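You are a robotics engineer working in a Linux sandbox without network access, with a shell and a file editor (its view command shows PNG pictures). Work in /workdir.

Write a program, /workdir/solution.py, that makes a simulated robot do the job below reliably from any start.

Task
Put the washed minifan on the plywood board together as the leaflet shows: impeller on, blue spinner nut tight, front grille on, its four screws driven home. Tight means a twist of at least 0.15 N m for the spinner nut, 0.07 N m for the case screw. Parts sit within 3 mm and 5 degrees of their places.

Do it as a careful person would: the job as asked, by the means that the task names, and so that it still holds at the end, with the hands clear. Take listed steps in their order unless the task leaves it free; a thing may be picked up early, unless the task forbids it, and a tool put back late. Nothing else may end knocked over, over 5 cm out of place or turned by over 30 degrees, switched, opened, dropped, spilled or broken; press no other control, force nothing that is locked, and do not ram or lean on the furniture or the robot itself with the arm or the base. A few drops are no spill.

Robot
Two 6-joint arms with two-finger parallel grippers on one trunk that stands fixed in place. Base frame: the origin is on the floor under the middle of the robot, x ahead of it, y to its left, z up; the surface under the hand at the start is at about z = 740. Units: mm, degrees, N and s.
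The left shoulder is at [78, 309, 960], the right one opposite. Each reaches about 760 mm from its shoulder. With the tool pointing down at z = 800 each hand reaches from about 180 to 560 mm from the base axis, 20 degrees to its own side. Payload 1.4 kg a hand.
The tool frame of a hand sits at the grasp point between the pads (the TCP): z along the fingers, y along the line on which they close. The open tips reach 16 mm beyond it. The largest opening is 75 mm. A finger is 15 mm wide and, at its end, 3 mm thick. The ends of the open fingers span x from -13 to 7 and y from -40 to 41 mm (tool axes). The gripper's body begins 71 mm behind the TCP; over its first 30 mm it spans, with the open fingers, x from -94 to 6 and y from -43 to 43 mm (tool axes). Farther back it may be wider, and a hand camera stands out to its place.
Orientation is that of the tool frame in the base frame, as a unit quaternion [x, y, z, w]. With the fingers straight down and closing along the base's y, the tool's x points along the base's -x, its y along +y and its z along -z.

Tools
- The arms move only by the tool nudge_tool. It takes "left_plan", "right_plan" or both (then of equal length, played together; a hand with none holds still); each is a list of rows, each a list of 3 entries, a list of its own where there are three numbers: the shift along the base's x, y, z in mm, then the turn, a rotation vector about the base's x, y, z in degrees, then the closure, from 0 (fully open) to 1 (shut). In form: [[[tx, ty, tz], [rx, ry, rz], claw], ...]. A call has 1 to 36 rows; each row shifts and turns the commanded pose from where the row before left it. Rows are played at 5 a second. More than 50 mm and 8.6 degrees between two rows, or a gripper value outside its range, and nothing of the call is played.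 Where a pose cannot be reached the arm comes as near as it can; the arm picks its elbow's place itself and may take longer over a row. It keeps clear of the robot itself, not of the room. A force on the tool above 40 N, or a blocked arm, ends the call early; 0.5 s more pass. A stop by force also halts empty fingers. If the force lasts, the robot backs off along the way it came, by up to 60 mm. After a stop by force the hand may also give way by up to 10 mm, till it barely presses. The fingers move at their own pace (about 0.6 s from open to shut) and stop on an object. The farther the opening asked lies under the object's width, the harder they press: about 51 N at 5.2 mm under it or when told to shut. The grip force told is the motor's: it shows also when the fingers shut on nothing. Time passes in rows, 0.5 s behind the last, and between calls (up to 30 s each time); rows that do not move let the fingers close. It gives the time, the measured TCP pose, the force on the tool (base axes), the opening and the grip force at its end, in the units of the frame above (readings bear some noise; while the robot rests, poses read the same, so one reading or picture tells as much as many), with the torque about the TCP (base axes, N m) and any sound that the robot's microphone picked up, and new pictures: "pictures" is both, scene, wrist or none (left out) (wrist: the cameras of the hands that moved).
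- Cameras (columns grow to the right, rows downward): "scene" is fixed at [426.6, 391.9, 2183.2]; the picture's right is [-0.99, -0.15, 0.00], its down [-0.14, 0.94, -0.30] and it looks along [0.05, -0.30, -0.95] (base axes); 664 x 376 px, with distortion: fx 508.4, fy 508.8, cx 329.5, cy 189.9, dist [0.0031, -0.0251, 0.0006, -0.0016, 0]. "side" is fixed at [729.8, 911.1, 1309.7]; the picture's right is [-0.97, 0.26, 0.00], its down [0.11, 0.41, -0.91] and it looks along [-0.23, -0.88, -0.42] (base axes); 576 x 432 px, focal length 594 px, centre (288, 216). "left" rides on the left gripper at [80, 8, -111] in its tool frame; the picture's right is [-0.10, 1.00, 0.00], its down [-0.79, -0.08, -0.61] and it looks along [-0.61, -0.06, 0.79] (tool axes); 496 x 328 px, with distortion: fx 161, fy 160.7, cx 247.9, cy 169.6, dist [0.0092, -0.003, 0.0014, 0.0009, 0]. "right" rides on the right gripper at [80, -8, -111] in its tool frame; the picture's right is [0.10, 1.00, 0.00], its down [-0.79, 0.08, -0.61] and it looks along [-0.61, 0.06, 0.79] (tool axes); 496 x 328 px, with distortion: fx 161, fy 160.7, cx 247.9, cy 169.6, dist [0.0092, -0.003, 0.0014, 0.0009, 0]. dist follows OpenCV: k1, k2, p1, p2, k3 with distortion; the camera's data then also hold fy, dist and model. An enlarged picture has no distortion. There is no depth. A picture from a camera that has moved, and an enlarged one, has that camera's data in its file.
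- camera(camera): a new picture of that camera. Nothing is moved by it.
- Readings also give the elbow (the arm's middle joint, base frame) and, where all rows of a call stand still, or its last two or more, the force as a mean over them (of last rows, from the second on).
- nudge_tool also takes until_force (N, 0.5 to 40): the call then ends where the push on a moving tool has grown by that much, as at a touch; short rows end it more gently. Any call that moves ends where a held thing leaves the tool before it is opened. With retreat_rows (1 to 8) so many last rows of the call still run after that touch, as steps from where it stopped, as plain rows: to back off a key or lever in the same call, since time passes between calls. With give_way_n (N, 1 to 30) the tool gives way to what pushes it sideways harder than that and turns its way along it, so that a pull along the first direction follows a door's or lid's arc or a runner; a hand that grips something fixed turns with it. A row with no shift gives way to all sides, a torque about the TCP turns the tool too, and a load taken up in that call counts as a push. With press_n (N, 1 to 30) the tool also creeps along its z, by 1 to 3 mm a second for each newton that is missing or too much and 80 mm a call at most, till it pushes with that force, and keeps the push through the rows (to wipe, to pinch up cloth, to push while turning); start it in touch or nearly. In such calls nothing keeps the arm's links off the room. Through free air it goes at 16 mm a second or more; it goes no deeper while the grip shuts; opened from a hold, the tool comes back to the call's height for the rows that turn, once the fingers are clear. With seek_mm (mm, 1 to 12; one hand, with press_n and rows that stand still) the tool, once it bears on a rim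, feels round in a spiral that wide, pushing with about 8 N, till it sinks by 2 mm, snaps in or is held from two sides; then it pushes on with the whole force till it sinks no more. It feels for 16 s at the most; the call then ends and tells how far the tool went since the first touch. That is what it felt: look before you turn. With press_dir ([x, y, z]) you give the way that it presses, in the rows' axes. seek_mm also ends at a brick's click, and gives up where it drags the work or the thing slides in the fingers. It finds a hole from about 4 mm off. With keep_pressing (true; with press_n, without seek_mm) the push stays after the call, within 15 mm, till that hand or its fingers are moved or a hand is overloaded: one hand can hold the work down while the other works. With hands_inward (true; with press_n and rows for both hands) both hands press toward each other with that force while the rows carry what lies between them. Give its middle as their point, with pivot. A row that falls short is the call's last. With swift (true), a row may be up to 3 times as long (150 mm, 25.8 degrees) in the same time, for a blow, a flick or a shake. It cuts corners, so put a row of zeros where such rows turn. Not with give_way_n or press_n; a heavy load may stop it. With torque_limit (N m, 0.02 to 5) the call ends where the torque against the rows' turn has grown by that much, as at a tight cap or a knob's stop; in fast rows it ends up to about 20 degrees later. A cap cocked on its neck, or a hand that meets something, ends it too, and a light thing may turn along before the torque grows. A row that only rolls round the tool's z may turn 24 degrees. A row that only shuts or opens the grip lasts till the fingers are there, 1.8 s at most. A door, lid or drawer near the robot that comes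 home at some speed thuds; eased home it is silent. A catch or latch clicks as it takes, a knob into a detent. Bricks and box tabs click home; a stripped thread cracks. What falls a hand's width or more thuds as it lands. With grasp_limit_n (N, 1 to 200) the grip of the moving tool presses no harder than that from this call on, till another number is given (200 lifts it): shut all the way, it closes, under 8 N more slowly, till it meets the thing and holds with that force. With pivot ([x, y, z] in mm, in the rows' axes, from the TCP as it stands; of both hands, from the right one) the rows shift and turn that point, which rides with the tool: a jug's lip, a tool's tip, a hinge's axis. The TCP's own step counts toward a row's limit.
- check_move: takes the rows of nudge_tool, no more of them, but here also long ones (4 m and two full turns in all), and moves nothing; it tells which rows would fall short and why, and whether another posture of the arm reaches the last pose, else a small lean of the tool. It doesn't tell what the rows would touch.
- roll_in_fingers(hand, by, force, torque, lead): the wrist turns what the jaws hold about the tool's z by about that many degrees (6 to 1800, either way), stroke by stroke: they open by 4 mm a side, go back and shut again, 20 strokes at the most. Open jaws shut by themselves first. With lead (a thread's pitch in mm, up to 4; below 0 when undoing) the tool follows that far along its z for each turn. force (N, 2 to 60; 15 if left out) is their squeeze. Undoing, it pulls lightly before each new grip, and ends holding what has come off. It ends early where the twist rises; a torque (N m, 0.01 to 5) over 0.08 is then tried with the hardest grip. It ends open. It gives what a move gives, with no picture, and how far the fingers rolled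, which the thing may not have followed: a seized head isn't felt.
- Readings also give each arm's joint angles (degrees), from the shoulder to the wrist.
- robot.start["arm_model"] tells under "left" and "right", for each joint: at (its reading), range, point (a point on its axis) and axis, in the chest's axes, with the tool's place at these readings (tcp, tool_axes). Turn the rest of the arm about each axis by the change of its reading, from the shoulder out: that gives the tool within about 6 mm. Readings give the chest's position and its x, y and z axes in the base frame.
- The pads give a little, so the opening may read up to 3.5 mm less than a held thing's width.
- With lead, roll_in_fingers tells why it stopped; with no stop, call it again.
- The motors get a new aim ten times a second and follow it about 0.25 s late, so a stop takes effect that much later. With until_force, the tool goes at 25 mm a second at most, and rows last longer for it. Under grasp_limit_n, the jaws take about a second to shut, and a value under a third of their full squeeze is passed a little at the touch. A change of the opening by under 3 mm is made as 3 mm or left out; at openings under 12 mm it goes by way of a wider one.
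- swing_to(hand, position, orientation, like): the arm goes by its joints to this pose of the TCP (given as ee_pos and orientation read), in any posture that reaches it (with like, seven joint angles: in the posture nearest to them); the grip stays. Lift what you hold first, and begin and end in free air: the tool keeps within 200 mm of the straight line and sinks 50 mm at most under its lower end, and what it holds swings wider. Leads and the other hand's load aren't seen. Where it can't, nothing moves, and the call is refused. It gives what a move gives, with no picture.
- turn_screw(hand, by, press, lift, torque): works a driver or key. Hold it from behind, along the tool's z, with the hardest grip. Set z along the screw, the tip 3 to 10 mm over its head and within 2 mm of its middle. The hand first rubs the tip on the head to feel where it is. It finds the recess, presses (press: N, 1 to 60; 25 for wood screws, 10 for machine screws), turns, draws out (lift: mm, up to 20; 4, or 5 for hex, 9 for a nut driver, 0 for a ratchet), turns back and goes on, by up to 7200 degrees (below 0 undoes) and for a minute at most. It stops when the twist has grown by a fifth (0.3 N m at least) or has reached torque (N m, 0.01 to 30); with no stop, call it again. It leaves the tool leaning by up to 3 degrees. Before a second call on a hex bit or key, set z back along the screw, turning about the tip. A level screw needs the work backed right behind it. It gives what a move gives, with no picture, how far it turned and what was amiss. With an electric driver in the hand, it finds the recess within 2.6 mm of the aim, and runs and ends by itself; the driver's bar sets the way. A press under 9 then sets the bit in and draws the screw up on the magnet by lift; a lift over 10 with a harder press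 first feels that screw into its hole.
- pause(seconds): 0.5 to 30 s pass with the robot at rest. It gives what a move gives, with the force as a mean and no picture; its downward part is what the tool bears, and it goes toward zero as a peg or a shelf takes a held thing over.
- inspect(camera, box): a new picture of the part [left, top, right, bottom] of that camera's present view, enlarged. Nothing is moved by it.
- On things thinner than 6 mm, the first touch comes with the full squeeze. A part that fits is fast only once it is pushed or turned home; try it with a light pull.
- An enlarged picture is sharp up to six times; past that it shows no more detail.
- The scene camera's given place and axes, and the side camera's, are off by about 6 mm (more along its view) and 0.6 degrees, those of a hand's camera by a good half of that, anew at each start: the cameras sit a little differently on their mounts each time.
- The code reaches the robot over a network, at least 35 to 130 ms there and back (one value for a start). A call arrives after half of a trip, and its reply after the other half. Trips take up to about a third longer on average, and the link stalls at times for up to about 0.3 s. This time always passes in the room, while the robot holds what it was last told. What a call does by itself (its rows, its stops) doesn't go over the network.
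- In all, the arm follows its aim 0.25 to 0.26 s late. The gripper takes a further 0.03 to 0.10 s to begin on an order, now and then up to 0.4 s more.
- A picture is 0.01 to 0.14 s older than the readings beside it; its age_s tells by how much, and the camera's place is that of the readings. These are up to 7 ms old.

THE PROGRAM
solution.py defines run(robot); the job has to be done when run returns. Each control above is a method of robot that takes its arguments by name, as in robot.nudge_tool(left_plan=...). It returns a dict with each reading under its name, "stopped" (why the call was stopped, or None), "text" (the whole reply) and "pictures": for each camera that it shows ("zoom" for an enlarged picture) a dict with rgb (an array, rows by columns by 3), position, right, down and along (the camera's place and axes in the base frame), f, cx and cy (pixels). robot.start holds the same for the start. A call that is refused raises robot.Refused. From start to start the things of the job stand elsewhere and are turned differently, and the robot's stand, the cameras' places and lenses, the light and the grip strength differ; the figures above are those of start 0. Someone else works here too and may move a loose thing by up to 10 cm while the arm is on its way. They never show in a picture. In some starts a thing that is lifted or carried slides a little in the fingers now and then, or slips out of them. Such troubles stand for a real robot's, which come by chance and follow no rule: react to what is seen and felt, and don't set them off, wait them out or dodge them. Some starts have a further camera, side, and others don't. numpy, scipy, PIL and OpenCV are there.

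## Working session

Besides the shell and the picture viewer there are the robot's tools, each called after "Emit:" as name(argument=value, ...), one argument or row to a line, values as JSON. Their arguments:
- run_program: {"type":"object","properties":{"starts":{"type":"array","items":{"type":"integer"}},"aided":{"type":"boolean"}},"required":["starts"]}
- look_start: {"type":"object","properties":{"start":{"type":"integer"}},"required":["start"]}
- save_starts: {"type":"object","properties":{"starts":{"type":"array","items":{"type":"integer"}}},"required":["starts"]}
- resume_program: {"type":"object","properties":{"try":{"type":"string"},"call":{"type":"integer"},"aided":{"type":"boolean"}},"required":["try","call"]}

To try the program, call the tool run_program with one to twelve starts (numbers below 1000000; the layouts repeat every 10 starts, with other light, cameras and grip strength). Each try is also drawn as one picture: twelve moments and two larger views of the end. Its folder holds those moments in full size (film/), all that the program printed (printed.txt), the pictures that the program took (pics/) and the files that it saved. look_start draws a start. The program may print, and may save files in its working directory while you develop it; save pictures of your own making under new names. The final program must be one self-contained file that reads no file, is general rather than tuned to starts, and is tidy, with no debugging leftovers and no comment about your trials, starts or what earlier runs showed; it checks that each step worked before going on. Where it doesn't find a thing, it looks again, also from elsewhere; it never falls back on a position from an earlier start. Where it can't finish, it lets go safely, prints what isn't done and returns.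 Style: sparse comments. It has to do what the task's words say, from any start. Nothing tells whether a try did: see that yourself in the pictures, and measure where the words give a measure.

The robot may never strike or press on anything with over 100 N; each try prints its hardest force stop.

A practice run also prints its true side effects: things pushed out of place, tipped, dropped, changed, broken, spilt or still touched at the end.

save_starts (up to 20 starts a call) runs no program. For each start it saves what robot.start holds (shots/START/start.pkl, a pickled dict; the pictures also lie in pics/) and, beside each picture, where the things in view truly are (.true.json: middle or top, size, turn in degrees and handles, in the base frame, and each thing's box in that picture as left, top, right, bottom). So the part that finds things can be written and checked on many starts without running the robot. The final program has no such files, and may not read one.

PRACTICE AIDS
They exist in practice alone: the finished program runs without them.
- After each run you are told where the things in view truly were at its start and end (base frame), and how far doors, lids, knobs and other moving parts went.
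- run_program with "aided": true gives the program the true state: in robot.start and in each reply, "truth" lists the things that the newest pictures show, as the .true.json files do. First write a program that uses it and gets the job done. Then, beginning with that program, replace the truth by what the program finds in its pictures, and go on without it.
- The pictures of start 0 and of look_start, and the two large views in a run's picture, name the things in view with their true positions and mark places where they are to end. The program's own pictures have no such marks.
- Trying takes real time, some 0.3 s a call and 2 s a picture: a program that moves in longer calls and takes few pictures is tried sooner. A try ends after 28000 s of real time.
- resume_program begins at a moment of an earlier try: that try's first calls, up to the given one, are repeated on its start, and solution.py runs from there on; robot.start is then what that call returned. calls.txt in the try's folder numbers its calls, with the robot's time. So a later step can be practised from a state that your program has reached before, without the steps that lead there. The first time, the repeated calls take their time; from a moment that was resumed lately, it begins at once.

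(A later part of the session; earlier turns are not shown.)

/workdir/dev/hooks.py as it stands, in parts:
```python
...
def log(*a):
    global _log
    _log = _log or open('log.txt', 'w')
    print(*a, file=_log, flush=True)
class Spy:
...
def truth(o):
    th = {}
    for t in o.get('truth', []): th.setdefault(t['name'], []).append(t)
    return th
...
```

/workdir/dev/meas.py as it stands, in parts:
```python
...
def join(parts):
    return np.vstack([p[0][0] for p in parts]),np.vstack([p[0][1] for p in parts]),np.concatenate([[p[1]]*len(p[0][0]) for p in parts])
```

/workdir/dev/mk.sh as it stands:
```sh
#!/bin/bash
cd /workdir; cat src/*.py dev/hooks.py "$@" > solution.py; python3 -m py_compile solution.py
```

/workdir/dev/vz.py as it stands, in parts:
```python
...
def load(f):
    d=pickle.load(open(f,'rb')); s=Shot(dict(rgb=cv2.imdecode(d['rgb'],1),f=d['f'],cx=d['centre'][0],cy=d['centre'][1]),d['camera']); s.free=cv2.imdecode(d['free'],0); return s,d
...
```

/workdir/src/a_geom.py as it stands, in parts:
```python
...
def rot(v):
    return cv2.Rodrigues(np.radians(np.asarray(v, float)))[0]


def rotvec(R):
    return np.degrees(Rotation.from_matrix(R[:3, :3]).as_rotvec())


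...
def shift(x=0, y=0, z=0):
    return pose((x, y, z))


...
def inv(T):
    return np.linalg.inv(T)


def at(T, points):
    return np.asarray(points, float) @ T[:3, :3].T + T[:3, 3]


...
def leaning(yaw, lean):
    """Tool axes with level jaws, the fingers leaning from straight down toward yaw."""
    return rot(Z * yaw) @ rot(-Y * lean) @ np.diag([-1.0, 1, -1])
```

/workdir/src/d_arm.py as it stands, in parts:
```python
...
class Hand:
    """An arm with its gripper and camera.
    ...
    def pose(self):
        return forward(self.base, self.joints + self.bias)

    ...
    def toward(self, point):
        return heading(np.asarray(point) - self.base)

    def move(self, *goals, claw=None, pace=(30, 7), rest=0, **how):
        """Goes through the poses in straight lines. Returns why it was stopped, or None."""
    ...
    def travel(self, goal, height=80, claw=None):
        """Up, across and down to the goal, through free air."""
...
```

View /workdir/v/a.png

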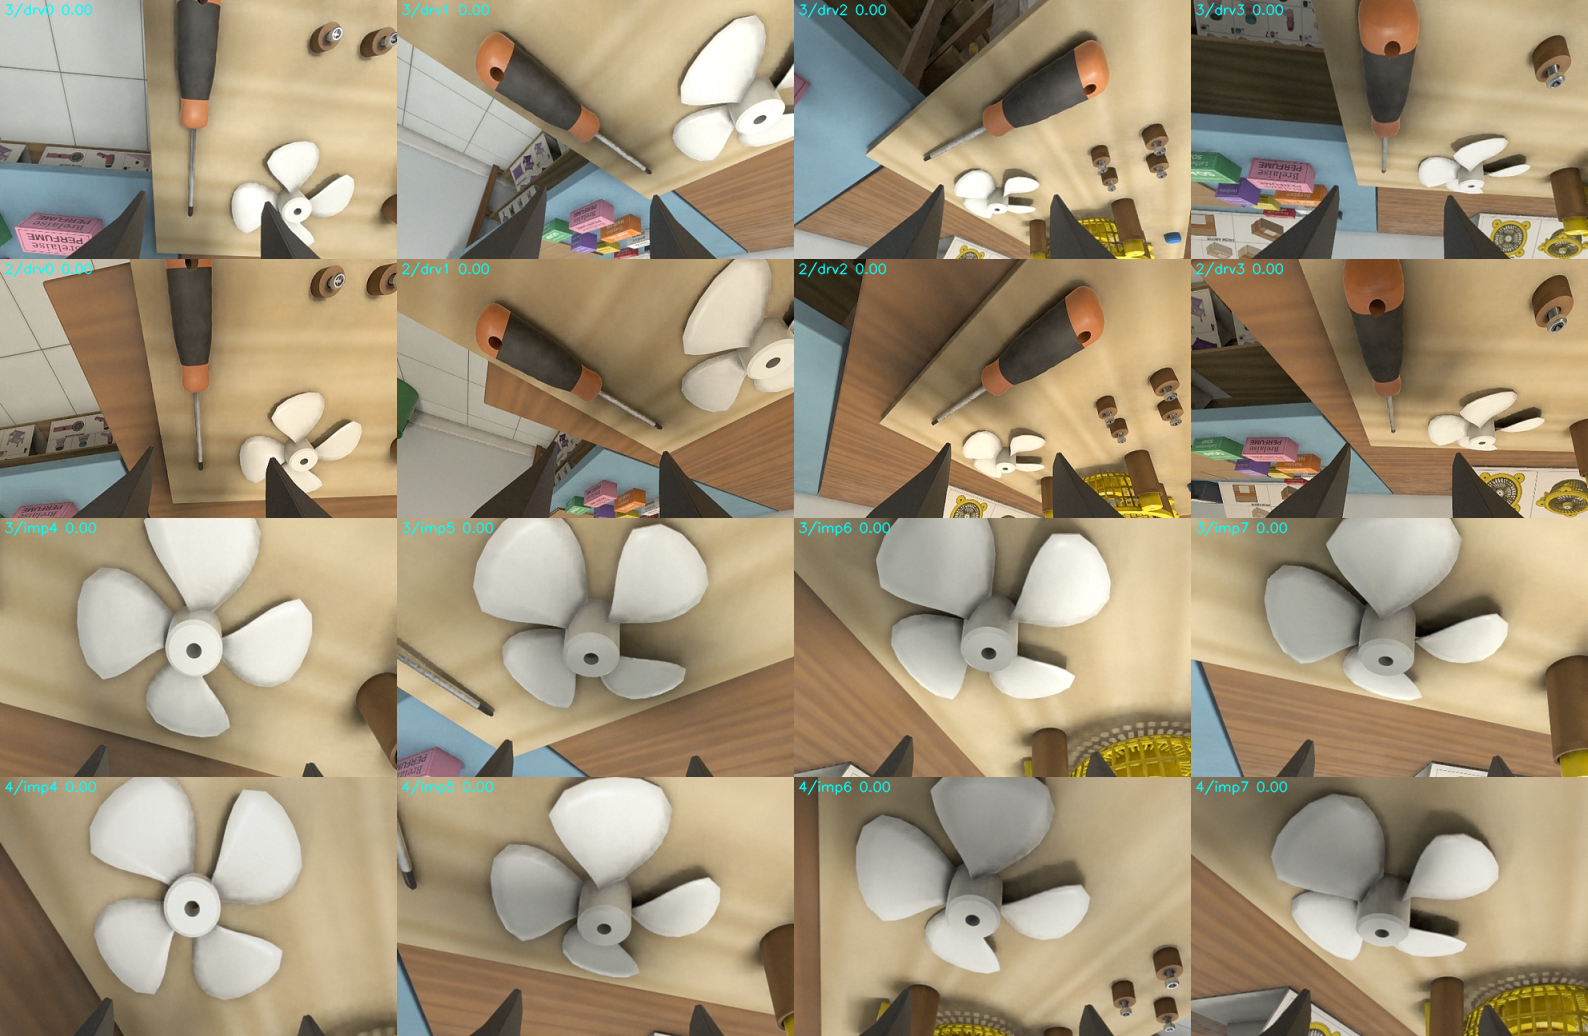

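```bash
cd /workdir; grep -E 'slide_board|relax' -A0 runs/009_start0/log.txt | cut -c1-220; grep -E 'slide_board|relax' -A0 runs/009_start4/log.txt | cut -c1-220; ls runs/009_start0; sed -n '15,26p' runs/009_start0/calls.txt; python3 -c "
import pickle
print(pickle.load(open('shots/0/start.pkl','rb'))['text'][:300])"
```

```text
#14 slide_board t30.3 r at [ 178.31 -125.53  -67.2 ] err [-0.25 -0.47  0.94] [-0.19 -0.02 -0.3 ] F [ 0.1 -1.   3. ] M [0.03, 0.05, 0.01] gap 38.2 0.1 
#15 slide_board t31.9 r at [ 177.99 -126.83  -67.22] err [-0.85  0.73  0.94] [ 0.58  0.23 -0.28] F [0.  0.7 3.8] M [0.0, -0.08, 0.03] gap 17.6 50.5 
#16 slide_board t36.4 r at [ 220.1  -217.07  -64.3 ] err [33.96  3.21  2.73] [ 1.65 -4.57 -1.28] F [10.3 -0.7 -2.1] M [0.67, 0.39, -0.02] gap 18.0 51.3 
#17 slide_board t37.2 r at [ 220.1  -217.07  -64.4 ] err [67.74  6.35  5.61] [ 2.28 -4.35 -1.55] F [11.5 -0.6 -2.1] M [0.66, 0.48, 0.07] gap 18.0 50.6 
#18 relax t38.4 r at [ 214.47 -207.91  -65.15] err [ 9.8 -3.4 -0.3] [0.65 9.15 2.92] F [-16.    2.3   7.4] M [-0.47, -0.63, 0.22] gap 18.7 50.7 
#19 slide_board t39.7 r at [ 187.43 -186.93  -61.57] err [44.1 -1.6  2.7] [ 0.51  1.28 -0.27] F [-1.5 -1.4  1. ] M [0.01, 0.05, -0.02] gap 37.4 0.0 
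#20 slide_board t41.5 r at [ 153.66 -155.12   -9.07] err [46.12 -2.17  2.29] [ 0.48  0.04 -0.03] F [-2.6 -0.3 -1.2] M [0.02, -0.04, -0.02] gap 37.4 0.0 
#14 slide_board t30.5 r at [ 169.54 -120.39  -70.56] err [-0.15 -0.52  0.42] [ 0.15 -0.2  -0.41] F [-1.2  0.  -0.1] M [-0.01, 0.04, 0.0] gap 38.0 0.1 
#15 slide_board t32.1 r at [ 168.83 -121.4   -70.03] err [-0.35  0.68  0.92] [ 0.36 -0.11 -0.39] F [-0.2 -0.8  0.4] M [0.08, 0.04, -0.01] gap 17.7 53.4 
#16 slide_board t38.2 r at [ 286.67 -201.42  -66.2 ] err [22.41  9.42  2.04] [ 2.04 -4.11  0.42] F [17.4  4.8 -4.9] M [-0.41, 1.69, 0.35] gap 18.0 53.1 
#17 slide_board t39.0 r at [ 286.61 -201.5   -66.21] err [44.1  19.2   5.78] [ 2.54 -4.03  0.15] F [15.9  4.3 -3.9] M [-0.36, 1.76, 0.43] gap 18.0 54.5 
#18 relax t39.9 r at [ 282.32 -197.73  -67.46] err [4.8 1.  0.5] [-1.09  4.58 -0.43] F [-9.9 -0.7  0.7] M [-0.31, -0.38, -0.14] gap 18.0 53.8 
#19 slide_board t41.3 r at [ 263.8  -192.21  -61.84] err [21.8 10.6  4.6] [ 0.67  0.81 -0.71] F [-0.8 -1.7 -0.9] M [-0.03, 0.05, -0.03] gap 37.7 0.1 
#20 slide_board t42.8 r at [ 238.97 -180.47   -9.12] err [25.08 10.29  2.86] [ 0.76 -0.05 -0.6 ] F [-0.3 -1.  -1.2] M [0.01, 0.01, -0.07] gap 37.7 0.0 
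calls.txt
drv0.pkl
drv1.pkl
drv2.pkl
drv3.pkl
f001_cage.pkl
f002_cage.pkl
f003_cage.pkl
f004_cage.pkl
f005_cage.pkl
f006_cage.pkl
f007_cage.pkl
f008_cage.pkl
f009_cage.pkl
f010_cage.pkl
f011_cage.pkl
f012_cage.pkl
f013_open_fingers.pkl
f014_cage.pkl
f015_cage.pkl
f016_holders.pkl
f017_cage.pkl
film
film.png
imp4.pkl
imp5.pkl
imp6.pkl
imp7.pkl
log.txt
pics
printed.txt
solution.py
stiff.npy
15 31.9 s nudge_tool
16 36.4 s nudge_tool
17 37.2 s nudge_tool
18 38.4 s nudge_tool
19 39.7 s nudge_tool
20 41.5 s nudge_tool
21 43.6 s nudge_tool
22 44.6 s nudge_tool
23 44.6 s inspect
24 48.7 s nudge_tool
25 48.8 s inspect
26 52.3 s nudge_tool
time: 0.0
left_ee_pos: [280.0, 431.3, 1000.6]
left_orientation: [-0.001, 1.0, 0.004, 0.0]
left_ft_force: [-0.2, 0.1, 0.8]
left_moment: [0.05, 0.01, 0.0]
left_finger_gap: 74.9
left_grasp_force: 0.1
left_joint angles: [-26.2, 4.9, 0.0, 94.8, 80.1, 90.5, -26.1]
left_elbow: [97.9, 319.0, 1223.1]
right_e
```

```bash
cd /workdir; cat >> dev/hooks.py <<'EOF'
def note(o):
    return ' | '.join(l for l in o['text'].split('\n') if not l.startswith(('left_', 'right_', 'time:', 'chest', 'truth')) and l.strip())[:330]
EOF
sed -i "s/\*\[l for l in o\['text'\].split('\\\\n') if 'sound' in l or 'hear' in l\]/note(o)/" dev/hooks.py; grep -n "note(o)" dev/hooks.py
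cat > dev/e8.py <<'EOF'
def run(robot):
    robot=Spy(robot); h=Hand(robot,'right'); th=truth(robot.start)
    im=th['fan impeller'][0]; B=pose(im['centre'],rot(Z*im['yaw']))@shift(-210,-74,0); B[2,3]=841; h.board=B
    P=at(B,(290,10,-87))
    for sw,lean in ((0,45),(50,45)):
        T=pose(P+40*Z,leaning(h.toward(P)+sw,lean)); h.travel(T,claw=1)
        h.move(shift(z=-45)@T,pace=(2,3),until_force=8); T=h.pose; log(h.reply['text'] if sw==0 else '')
        h.move(shift(z=8)@T,rest=2)
        for d in (3,1,0,-1,-2,-4,-6):
            h.move(shift(z=d)@T,rest=1)
        for k in range(2): h.move(rest=8)
        for d in (-4,-2,0,2,5): h.move(shift(z=d)@T,rest=1)
        h.move(shift(z=60)@T)
    h.travel(pose((400,-300,950),leaning(0,0)))
    def can(T):
        d=T[:3,3]-h.aim[:3,3]; w=rotvec(T@inv(h.aim))
        o=robot.check_move(right_plan=[[[0,0,d[2]],w.tolist(),0],[[0,d[1],0],[0,0,0],0],[[d[0],0,0],[0,0,0],0]]); return o['text']
    for y,z,R in [(-300,770,leaning(0,0)),(-300,800,leaning(0,0)),(-300,770,leaning(0,25)),(-100,770,leaning(45,25)),(-100,770,leaning(45,0)),(-300,770,leaning(90,0)),(-220,772,leaning(-70,-32)),(-300,772,leaning(-90,-32))]:
        log(y,z,rotvec(R),can(pose((100,y,z),R))[:260])
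    h.move(pose((400,-300,800),leaning(0,0)),pose((200,-300,800),leaning(0,0))); log(h.reply['text'],h.reply.keys())
    h.move(rest=3)
EOF
dev/mk.sh dev/e8.py
```

```text
27:        'F', s.force, 'M', o[s.side + '_moment'], 'gap', s.gap, o[s.side + '_grasp_force'], r or '', note(o))
50:def note(o):
```

Emit:
run_program(
  starts=[7],
  aided=true,
)

```text
start 7: the program ran to its end; ended at 63 s after 47 calls; force stops 0; side effects: none; picture: runs/010_start7/film.png
truly, at the start (base frame, mm): fan impeller middle [614.0, -230.0, 769.0], turned -101.0 degrees; front grille middle [630.0, 236.0, 773.0], turned -101.0 degrees; spinner nut middle [465.0, 151.0, 763.0], turned -26.0 degrees; case screw middle [474.0, -167.0, 773.0], turned -101.0 degrees; case screw middle [425.0, -157.0, 773.0], turned -101.0 degrees; case screw middle [465.0, -211.0, 773.0], turned -101.0 degrees; case screw middle [416.0, -201.0, 773.0], turned -101.0 degrees; cross screwdriver middle [518.0, -328.0, 769.0], turned -11.0 degrees; motor cage middle [590.0, -11.0, 797.0], turned -101.0 degrees; fan board middle [581.0, -10.0, 780.0], turned -101.0 degrees
truly, at the end (base frame, mm): fan impeller middle [614.0, -230.0, 769.0], turned -101.0 degrees; front grille middle [630.0, 236.0, 773.0], turned -101.0 degrees; spinner nut middle [465.0, 151.0, 763.0], turned -26.0 degrees; case screw middle [474.0, -167.0, 773.0], turned -101.0 degrees; case screw middle [425.0, -157.0, 773.0], turned -101.0 degrees; case screw middle [465.0, -211.0, 773.0], turned -101.0 degrees; case screw middle [416.0, -201.0, 773.0], turned -101.0 degrees; cross screwdriver middle [518.0, -328.0, 769.0], turned -11.0 degrees; perfume box middle [484.0, -630.0, 758.0], turned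 -104.0 degrees
```

```bash
cd /workdir; grep -vE '^(left_|right_|chest|truth|time)' runs/010_start7/log.txt | cut -c1-330 | sed 's/ gap 0.0 [0-9.]*//'
```

```text
#1 travel t4.2 r at [290.22  10.85 -45.7 ] err [ 0.79 -0.38  1.3 ] [-0.15  0.08 -0.38] F [-0.7  0.7  1.6] M [0.02, 0.03, -0.03]  right joints allow a turn about the tool's z of: [120.0, -120.0]
#2 run t9.3 r at [288.08  20.31 -82.8 ] err [10.49 -0.08  9.2 ] [-0.24 -2.9  -0.43] F [-0.2  0.3  6.2] M [-0.03, -0.06, -0.02]  right joints allow a turn about the tool's z of: [120.0, -120.0]
right joints allow a turn about the tool's z of: [120.0, -120.0]
#3 run t10.5 r at [288.37  20.37 -76.  ] err [ 0.  -0.3 -1.2] [ 0.1  -0.26  0.05] F [-1.   0.1 -0.8] M [-0.01, -0.01, 0.01]  right joints allow a turn about the tool's z of: [120.0, -120.0]
#4 run t11.5 r at [288.57  19.9  -80.2 ] err [-0.5 -0.4 -0.4] [ 0.   -0.26  0.  ] F [-0.9 -0.9  1.2] M [0.01, 0.0, -0.04]  right joints allow a turn about the tool's z of: [120.0, -120.0]
#5 run t12.4 r at [288.49  20.8  -81.9 ] err [ 0.4 -0.5 -0.1] [ 0.1  -0.41  0.05] F [-1.4  0.6  0.2] M [0.01, -0.01, -0.02]  right joints allow a turn about the tool's z of: [120.0, -120.0]
#6 run t13.4 r at [288.4   21.29 -82.  ] err [ 0.9 -0.5  0.8] [ 0.1  -0.62  0.05] F [ 0.7 -0.1  0.7] M [0.0, 0.01, -0.01]  right joints allow a turn about the tool's z of: [120.0, -120.0]
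#7 run t14.3 r at [288.2   21.76 -82.3 ] err [ 1.4 -0.4  1.5] [ 0.1  -0.87  0.05] F [-2.1 -0.4  1.4] M [0.02, 0.0, 0.0]  right joints allow a turn about the tool's z of: [120.0, -120.0]
#8 run t15.3 r at [287.8   23.31 -82.2 ] err [ 3.  -0.3  2.6] [ 0.1  -1.28  0.05] F [-1.4 -0.7  1.6] M [0.0, -0.01, -0.02]  right joints allow a turn about the tool's z of: [120.0, -120.0]
#9 run t16.3 r at [287.73  25.24 -82.7 ] err [ 4.9 -0.6  4.1] [ 0.05 -1.79 -0.1 ] F [-2.  -0.3  2.3] M [-0.02, -0.04, 0.02]  right joints allow a turn about the tool's z of: [120.0, -120.0]
#10 run t17.2 r at [287.23  26.77 -83.3 ] err [ 6.5 -0.4  5.5] [ 0.05 -2.26 -0.1 ] F [-1.4  1.1  3.4] M [-0.03, -0.04, -0.01]  right joints allow a turn about the tool's z of: [120.0, -120.0]
#11 run t19.4 r at [287.23  26.77 -83.3 ] err [ 6.5 -0.4  5.5] [ 0.05 -2.26 -0.1 ] F [-1.5 -0.6  2.6] M [0.0, -0.03, -0.01]  right joints allow a turn about the tool's z of: [120.0, -120.0]
#12 run t21.6 r at [287.23  26.77 -83.3 ] err [ 6.5 -0.4  5.5] [ 0.05 -2.26 -0.1 ] F [-0.8  0.3  3.7] M [0.03, -0.08, 0.0]  right joints allow a turn about the tool's z of: [120.0, -120.0]
#13 run t22.5 r at [286.82  26.79 -82.8 ] err [6.6 0.  4. ] [ 0.1  -2.26  0.05] F [0.4 0.2 1. ] M [0.03, -0.08, -0.02]  right joints allow a turn about the tool's z of: [120.0, -120.0]
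#14 run t23.5 r at [287.32  24.24 -82.4 ] err [4.  0.  2.4] [ 0.1  -1.74  0.05] F [ 1.  -0.3 -0.3] M [0.02, -0.01, -0.01]  right joints allow a turn about the tool's z of: [120.0, -120.0]
#15 run t24.4 r at [287.92  23.74 -82.  ] err [ 3.4 -0.5  0.8] [ 0.05 -1.38 -0.1 ] F [-0.6 -0.1  0. ] M [0.0, 0.0, 0.0]  right joints allow a turn about the tool's z of: [120.0, -120.0]
#16 run t25.4 r at [288.11  21.74 -81.5 ] err [ 1.4 -0.3 -0.7] [ 0.1  -0.77  0.05] F [-0.4  0.2 -0.1] M [-0.02, -0.01, 0.0]  right joints allow a turn about the tool's z of: [120.0, -120.0]
#17 run t26.3 r at [288.74  20.03 -79.8 ] err [-0.4 -0.6 -2. ] [ 0.05 -0.36 -0.1 ] F [ 0.5 -0.2 -1.7] M [0.03, -0.04, 0.01]  right joints allow a turn about the tool's z of: [120.0, -120.0]
#18 run t27.3 r at [288.49  20.29 -25.2 ] err [-0.1 -0.4 -2.4] [-0.   -0.26  0.  ] F [ 0.3  0.2 -1.9] M [-0.01, -0.06, 0.02]  right joints allow a turn about the tool's z of: [120.0, -120.0]
#19 travel t31.5 r at [289.89  10.48 -47.  ] err [0.49 0.02 0.  ] [-0.02 -0.26 -0.01] F [-0.3  0.2  1.4] M [0.01, 0.03, 0.01]  right joints allow a turn about the tool's z of: [170.0, -60.0]
#20 run t36.6 r at [284.32  26.   -76.6 ] err [0. 0. 0.] [-0. -0. -0.] F [1.1 0.5 0.8] M [-0.01, 0.01, 0.01] stopped in row 23 (right hand): the force on the tool changed by as much as was asked; the commanded pose now lies on the row's line, as far along as the tool got right joints allow a turn about the tool's z 

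#21 run t37.8 r at [284.87  22.64 -71.3 ] err [-3.4  0.1 -2.7] [ 0.02  0.91 -0.13] F [ 1.1 -0.3 -0.4] M [0.06, 0.01, 0.02]  right joints allow a turn about the tool's z of: [170.0, -60.0]
#22 run t38.8 r at [285.21  22.5  -74.4 ] err [-3.6 -0.2 -0.8] [ 0.06  1.05 -0.07] F [-1.2  1.   0.8] M [0.08, 0.03, -0.01]  right joints allow a turn about the tool's z of: [170.0, -60.0]
#23 run t39.7 r at [285.31  22.52 -76.4 ] err [-3.6 -0.3 -0.8] [ 0.02  1.02 -0.21] F [-0.4 -0.2 -0.6] M [0.02, 0.01, 0.01]  right joints allow a turn about the tool's z of: [170.0, -60.0]
#24 run t40.7 r at [284.76  23.23 -76.7 ] err [-2.8  0.1 -0.1] [-0.1   0.8  -0.04] F [-2.4 -0.1  1.9] M [0.0, 0.06, 0.03]  right joints allow a turn about the tool's z of: [170.0, -60.0]
#25 run t41.6 r at [285.19  25.76 -76.9 ] err [-0.4 -0.8  0.7] [-0.07  0.25 -0.1 ] F [-2.2  0.4  2.1] M [-0.03, -0.01, -0.01]  right joints allow a turn about the tool's z of: [170.0, -60.0]
#26 run t42.6 r at [285.31  26.7  -77.  ] err [ 0.5 -1.1  1.6] [-0.2  -0.05 -0.14] F [-1.3  0.3  2. ] M [-0.01, -0.01, -0.03]  right joints allow a turn about the tool's z of: [170.0, -60.0]
#27 run t43.6 r at [284.49  27.76 -77.4 ] err [ 1.7 -0.5  3.2] [-0.21 -0.39 -0.03] F [0.1 0.4 2.8] M [0.02, 0.0, -0.03]  right joints allow a turn about the tool's z of: [170.0, -60.0]
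#28 run t44.5 r at [283.77  29.36 -77.8 ] err [ 3.4 -0.1  4.8] [-0.13 -0.91  0.04] F [0.  0.2 3.4] M [0.02, -0.03, -0.03]  right joints allow a turn about the tool's z of: [170.0, -60.0]
#29 run t46.7 r at [283.77  29.36 -77.8 ] err [ 3.4 -0.1  4.8] [-0.13 -0.91  0.04] F [-1.  -0.4  4.6] M [-0.02, 0.02, -0.03]  right joints allow a turn about the tool's z of: [170.0, -60.0]
#30 run t48.9 r at [283.77  29.36 -77.8 ] err [ 3.4 -0.1  4.8] [-0.13 -0.91  0.04] F [-0.4 -0.3  3. ] M [0.0, 0.01, -0.03]  right joints allow a turn about the tool's z of: [170.0, -60.0]
#31 run t49.8 r at [283.66  29.44 -77.3 ] err [3.5 0.  3.3] [-0.06 -1.05  0.07] F [ 0.8 -0.3  2.6] M [-0.05, -0.04, -0.02]  right joints allow a turn about the tool's z of: [170.0, -60.0]
#32 run t50.8 r at [283.83  28.55 -76.8 ] err [2.6 0.  1.8] [ 0.01 -0.73  0.15] F [0.9 0.3 1.7] M [0.01, -0.02, -0.02]  right joints allow a turn about the tool's z of: [170.0, -60.0]
#33 run t51.7 r at [283.97  25.73 -76.4 ] err [-0.2  0.4  0.2] [ 0.14 -0.05  0.03] F [ 0.7 -0.1  0.4] M [0.0, 0.03, 0.0]  right joints allow a turn about the tool's z of: [170.0, -60.0]
#34 run t52.7 r at [284.38  24.69 -76.1 ] err [-1.3  0.2 -1.5] [-0.02  0.28  0.03] F [ 0.6 -0.4  0.4] M [0.03, -0.04, 0.04]  right joints allow a turn about the tool's z of: [170.0, -60.0]
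#35 run t53.6 r at [284.78  22.62 -73.9 ] err [-3.4  0.2 -2.3] [-0.01  0.96 -0.07] F [ 0.5  0.7 -0.7] M [0.02, -0.01, 0.02]  right joints allow a turn about the tool's z of: [170.0, -60.0]
#36 run t54.6 r at [285.45  23.37 -19.2 ] err [-2.8 -0.6 -2.6] [-0.17  1.05 -0.14] F [-0.9  0.7 -1.4] M [0.0, -0.02, 0.02]  right joints allow a turn about the tool's z of: [170.0, -60.0]
#37 travel t58.6 r at [ 320.06 -125.36  107.4 ] err [-2.7  0.  -1.6] [ 0.46  0.8  -0.8 ] F [-1.  -0.6 -0.2] M [0.04, 0.01, 0.0]  right joints allow a turn about the tool's z of: [120.0, -120.0]
-300 770 [  0. 180.   0.] right hand would fall short: row 3 (row 3: the arm would meet the robot's body; short by 106.0 mm and 0.0 degrees; no clear posture reaches the last pose from here)
-300 800 [  0. 180.   0.] right hand would fall short: row 3 (row 3: the arm would meet the robot's body; short by 117.0 mm and 0.0 degrees; no clear posture reaches the last pose from here)
-300 770 [  0. 155.   0.] right hand would fall short: row 3 (row 3: the arm would meet the robot's body; short by 211.0 mm and 0.0 degrees; no clear posture reaches the last pose from here)
-100 770 [-59.84 144.47  13.27] right hand would fall short: row 3 (row 3: the arm would meet the robot's body; short by 169.0 mm and 0.0 degrees; no clear posture reaches the last pose from here)
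-100 770 [  68.88 -166.3    -0.  ] right hand would fall short: row 3 (row 3: the arm would meet the robot's body; short by 96.0 mm and 0.0 degrees; no clear posture reaches the last pose from here)
-300 770 [ 127.28 -127.28   -0.  ] right hand would fall short: row 3 (row 3: the arm would meet the robot's body; short by 110.0 mm and 0.0 degrees; no clear posture reaches the last pose from here)
-220 772 [ -87.1  -124.4   -24.98] right hand would fall short: row 3 (row 3: the arm would meet the robot's body; short by 96.0 mm and 0.0 degrees; no clear posture reaches the last pose from here)
-300 772 [-109.16 -109.16  -31.3 ] right hand would fall short: row 3 (row 3: the arm would meet the robot's body; short by 111.0 mm and 0.0 degrees; no clear posture reaches the last pose from here)
#46 run t61.9 r at [ 355.34 -304.22  -43.1 ] err [15.  -0.5 -2.1] [ 0.46  0.8  -0.92] F [ 0.5 -0.2  0.1] M [0.03, 0.01, 0.07]  right hand out of reach, approached as far as the arm can: row 12 (row 12: the arm would meet the robot's body; short by 16.0 mm and 0.0 degrees) | right joints allow a turn about the tool's
right hand out of reach, approached as far as the arm can: row 12 (row 12: the arm would meet the robot's body; short by 16.0 mm and 0.0 degrees)
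right joints allow a turn about the tool's z of: [100.0, -100.0]
#47 run t63.0 r at [ 355.41 -305.12  -43.2 ] err [14.1 -0.4 -2.2] [ 0.46  0.92 -0.8 ] F [ 0.9 -0.2 -0.4] M [0.03, -0.03, 0.01]  right joints allow a turn about the tool's z of: [100.0, -100.0]
```

```bash
cd /workdir && ls -la . src dev runs | head -120 && wc -l src/*.py dev/*.py
```

```text
.:
total 76
drwxr-xr-x 10 agent agent  4096 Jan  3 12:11 .
drwxr-xr-x 22 root  root   4096 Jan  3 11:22 ..
drwxr-xr-x  2 agent agent  4096 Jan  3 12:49 __pycache__
drwxr-xr-x  2 agent agent  4096 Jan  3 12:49 dev
drwxr-xr-x  2 agent agent  4096 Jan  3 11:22 pics
drwxr-xr-x 23 agent agent  4096 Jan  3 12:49 runs
drwxr-xr-x 22 agent agent  4096 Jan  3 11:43 shots
-rw-r--r--  1 agent agent 35878 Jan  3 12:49 solution.py
drwxr-xr-x  2 agent agent  4096 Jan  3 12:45 src
drwxr-xr-x  3 agent agent  4096 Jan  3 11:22 start0
drwxr-xr-x  2 agent agent  4096 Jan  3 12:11 v

dev:
total 92
drwxr-xr-x  2 agent agent 4096 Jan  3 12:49 .
drwxr-xr-x 10 agent agent 4096 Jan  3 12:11 ..
-rw-r--r--  1 agent agent  883 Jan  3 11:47 e1.py
-rw-r--r--  1 agent agent  479 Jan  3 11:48 e2.py
-rw-r--r--  1 agent agent  651 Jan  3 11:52 e3.py
-rw-r--r--  1 agent agent 1767 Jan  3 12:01 e4.py
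-rw-r--r--  1 agent agent 1258 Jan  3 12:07 e5.py
-rw-r--r--  1 agent agent 1757 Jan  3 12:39 e6.py
-rw-r--r--  1 agent agent  960 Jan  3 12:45 e7.py
-rw-r--r--  1 agent agent 1343 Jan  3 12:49 e8.py
-rw-r--r--  1 agent agent 2658 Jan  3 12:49 hooks.py
-rw-r--r--  1 agent agent 1114 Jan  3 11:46 kin.py
-rw-r--r--  1 agent agent 3130 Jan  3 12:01 lib0.py
-rw-r--r--  1 agent agent 4079 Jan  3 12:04 meas.py
-rwxr-xr-x  1 agent agent  105 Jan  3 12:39 mk.sh
-rw-r--r--  1 agent agent  795 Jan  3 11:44 mont.py
-rw-r--r--  1 agent agent  182 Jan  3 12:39 pv.py
-rw-r--r--  1 agent agent  955 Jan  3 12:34 t1.py
-rw-r--r--  1 agent agent 2329 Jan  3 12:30 t2.py
-rw-r--r--  1 agent agent  545 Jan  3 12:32 t3.py
-rw-r--r--  1 agent agent 1961 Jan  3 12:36 t4.py
-rw-r--r--  1 agent agent  957 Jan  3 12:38 t5.py
-rw-r--r--  1 agent agent 3312 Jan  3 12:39 vz.py

runs:
total 92
drwxr-xr-x 23 agent agent 4096 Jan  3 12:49 .
drwxr-xr-x 10 agent agent 4096 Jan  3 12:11 ..
drwxr-xr-x  4 agent agent 4096 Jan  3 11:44 002_start4
drwxr-xr-x  4 agent agent 4096 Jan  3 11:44 002_start7
drwxr-xr-x  4 agent agent 4096 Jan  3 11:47 003_start0
drwxr-xr-x  4 agent agent 4096 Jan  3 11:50 004_start0
drwxr-xr-x  4 agent agent 4096 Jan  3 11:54 005_start0
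drwxr-xr-x  4 agent agent 4096 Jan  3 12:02 006_start2
drwxr-xr-x  4 agent agent 4096 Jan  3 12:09 007_start0
drwxr-xr-x  4 agent agent 4096 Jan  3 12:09 007_start13
drwxr-xr-x  4 agent agent 4096 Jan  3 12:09 007_start4
drwxr-xr-x  4 agent agent 4096 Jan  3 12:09 007_start7
drwxr-xr-x  4 agent agent 4096 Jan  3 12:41 008_start0
drwxr-xr-x  4 agent agent 4096 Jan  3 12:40 008_start13
drwxr-xr-x  4 agent agent 4096 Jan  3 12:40 008_start2
drwxr-xr-x  4 agent agent 4096 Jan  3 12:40 008_start3
drwxr-xr-x  4 agent agent 4096 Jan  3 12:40 008_start4
drwxr-xr-x  4 agent agent 4096 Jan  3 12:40 008_start7
drwxr-xr-x  4 agent agent 4096 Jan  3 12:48 009_start0
drwxr-xr-x  4 agent agent 4096 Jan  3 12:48 009_start2
drwxr-xr-x  4 agent agent 4096 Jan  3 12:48 009_start3
drwxr-xr-x  4 agent agent 4096 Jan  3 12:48 009_start4
drwxr-xr-x  4 agent agent 4096 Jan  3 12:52 010_start7

src:
total 48
drwxr-xr-x  2 agent agent  4096 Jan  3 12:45 .
drwxr-xr-x 10 agent agent  4096 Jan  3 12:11 ..
-rw-r--r--  1 agent agent  1825 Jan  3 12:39 a_geom.py
-rw-r--r--  1 agent agent 11718 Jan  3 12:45 b_vision.py
-rw-r--r--  1 agent agent  4060 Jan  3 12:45 c_parts.py
-rw-r--r--  1 agent agent  8646 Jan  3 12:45 d_arm.py
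-rw-r--r--  1 agent agent  5628 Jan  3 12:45 e_board.py
   82 src/a_geom.py
  227 src/b_vision.py
   80 src/c_parts.py
  184 src/d_arm.py
  121 src/e_board.py
   16 dev/e1.py
   12 dev/e2.py
   13 dev/e3.py
   27 dev/e4.py
   24 dev/e5.py
   29 dev/e6.py
   16 dev/e7.py
   21 dev/e8.py
   51 dev/hooks.py
   20 dev/kin.py
   57 dev/lib0.py
   65 dev/meas.py
   14 dev/mont.py
    2 dev/pv.py
   16 dev/t1.py
   38 dev/t2.py
   11 dev/t3.py
   34 dev/t4.py
   15 dev/t5.py
   52 dev/vz.py
 1227 total
```

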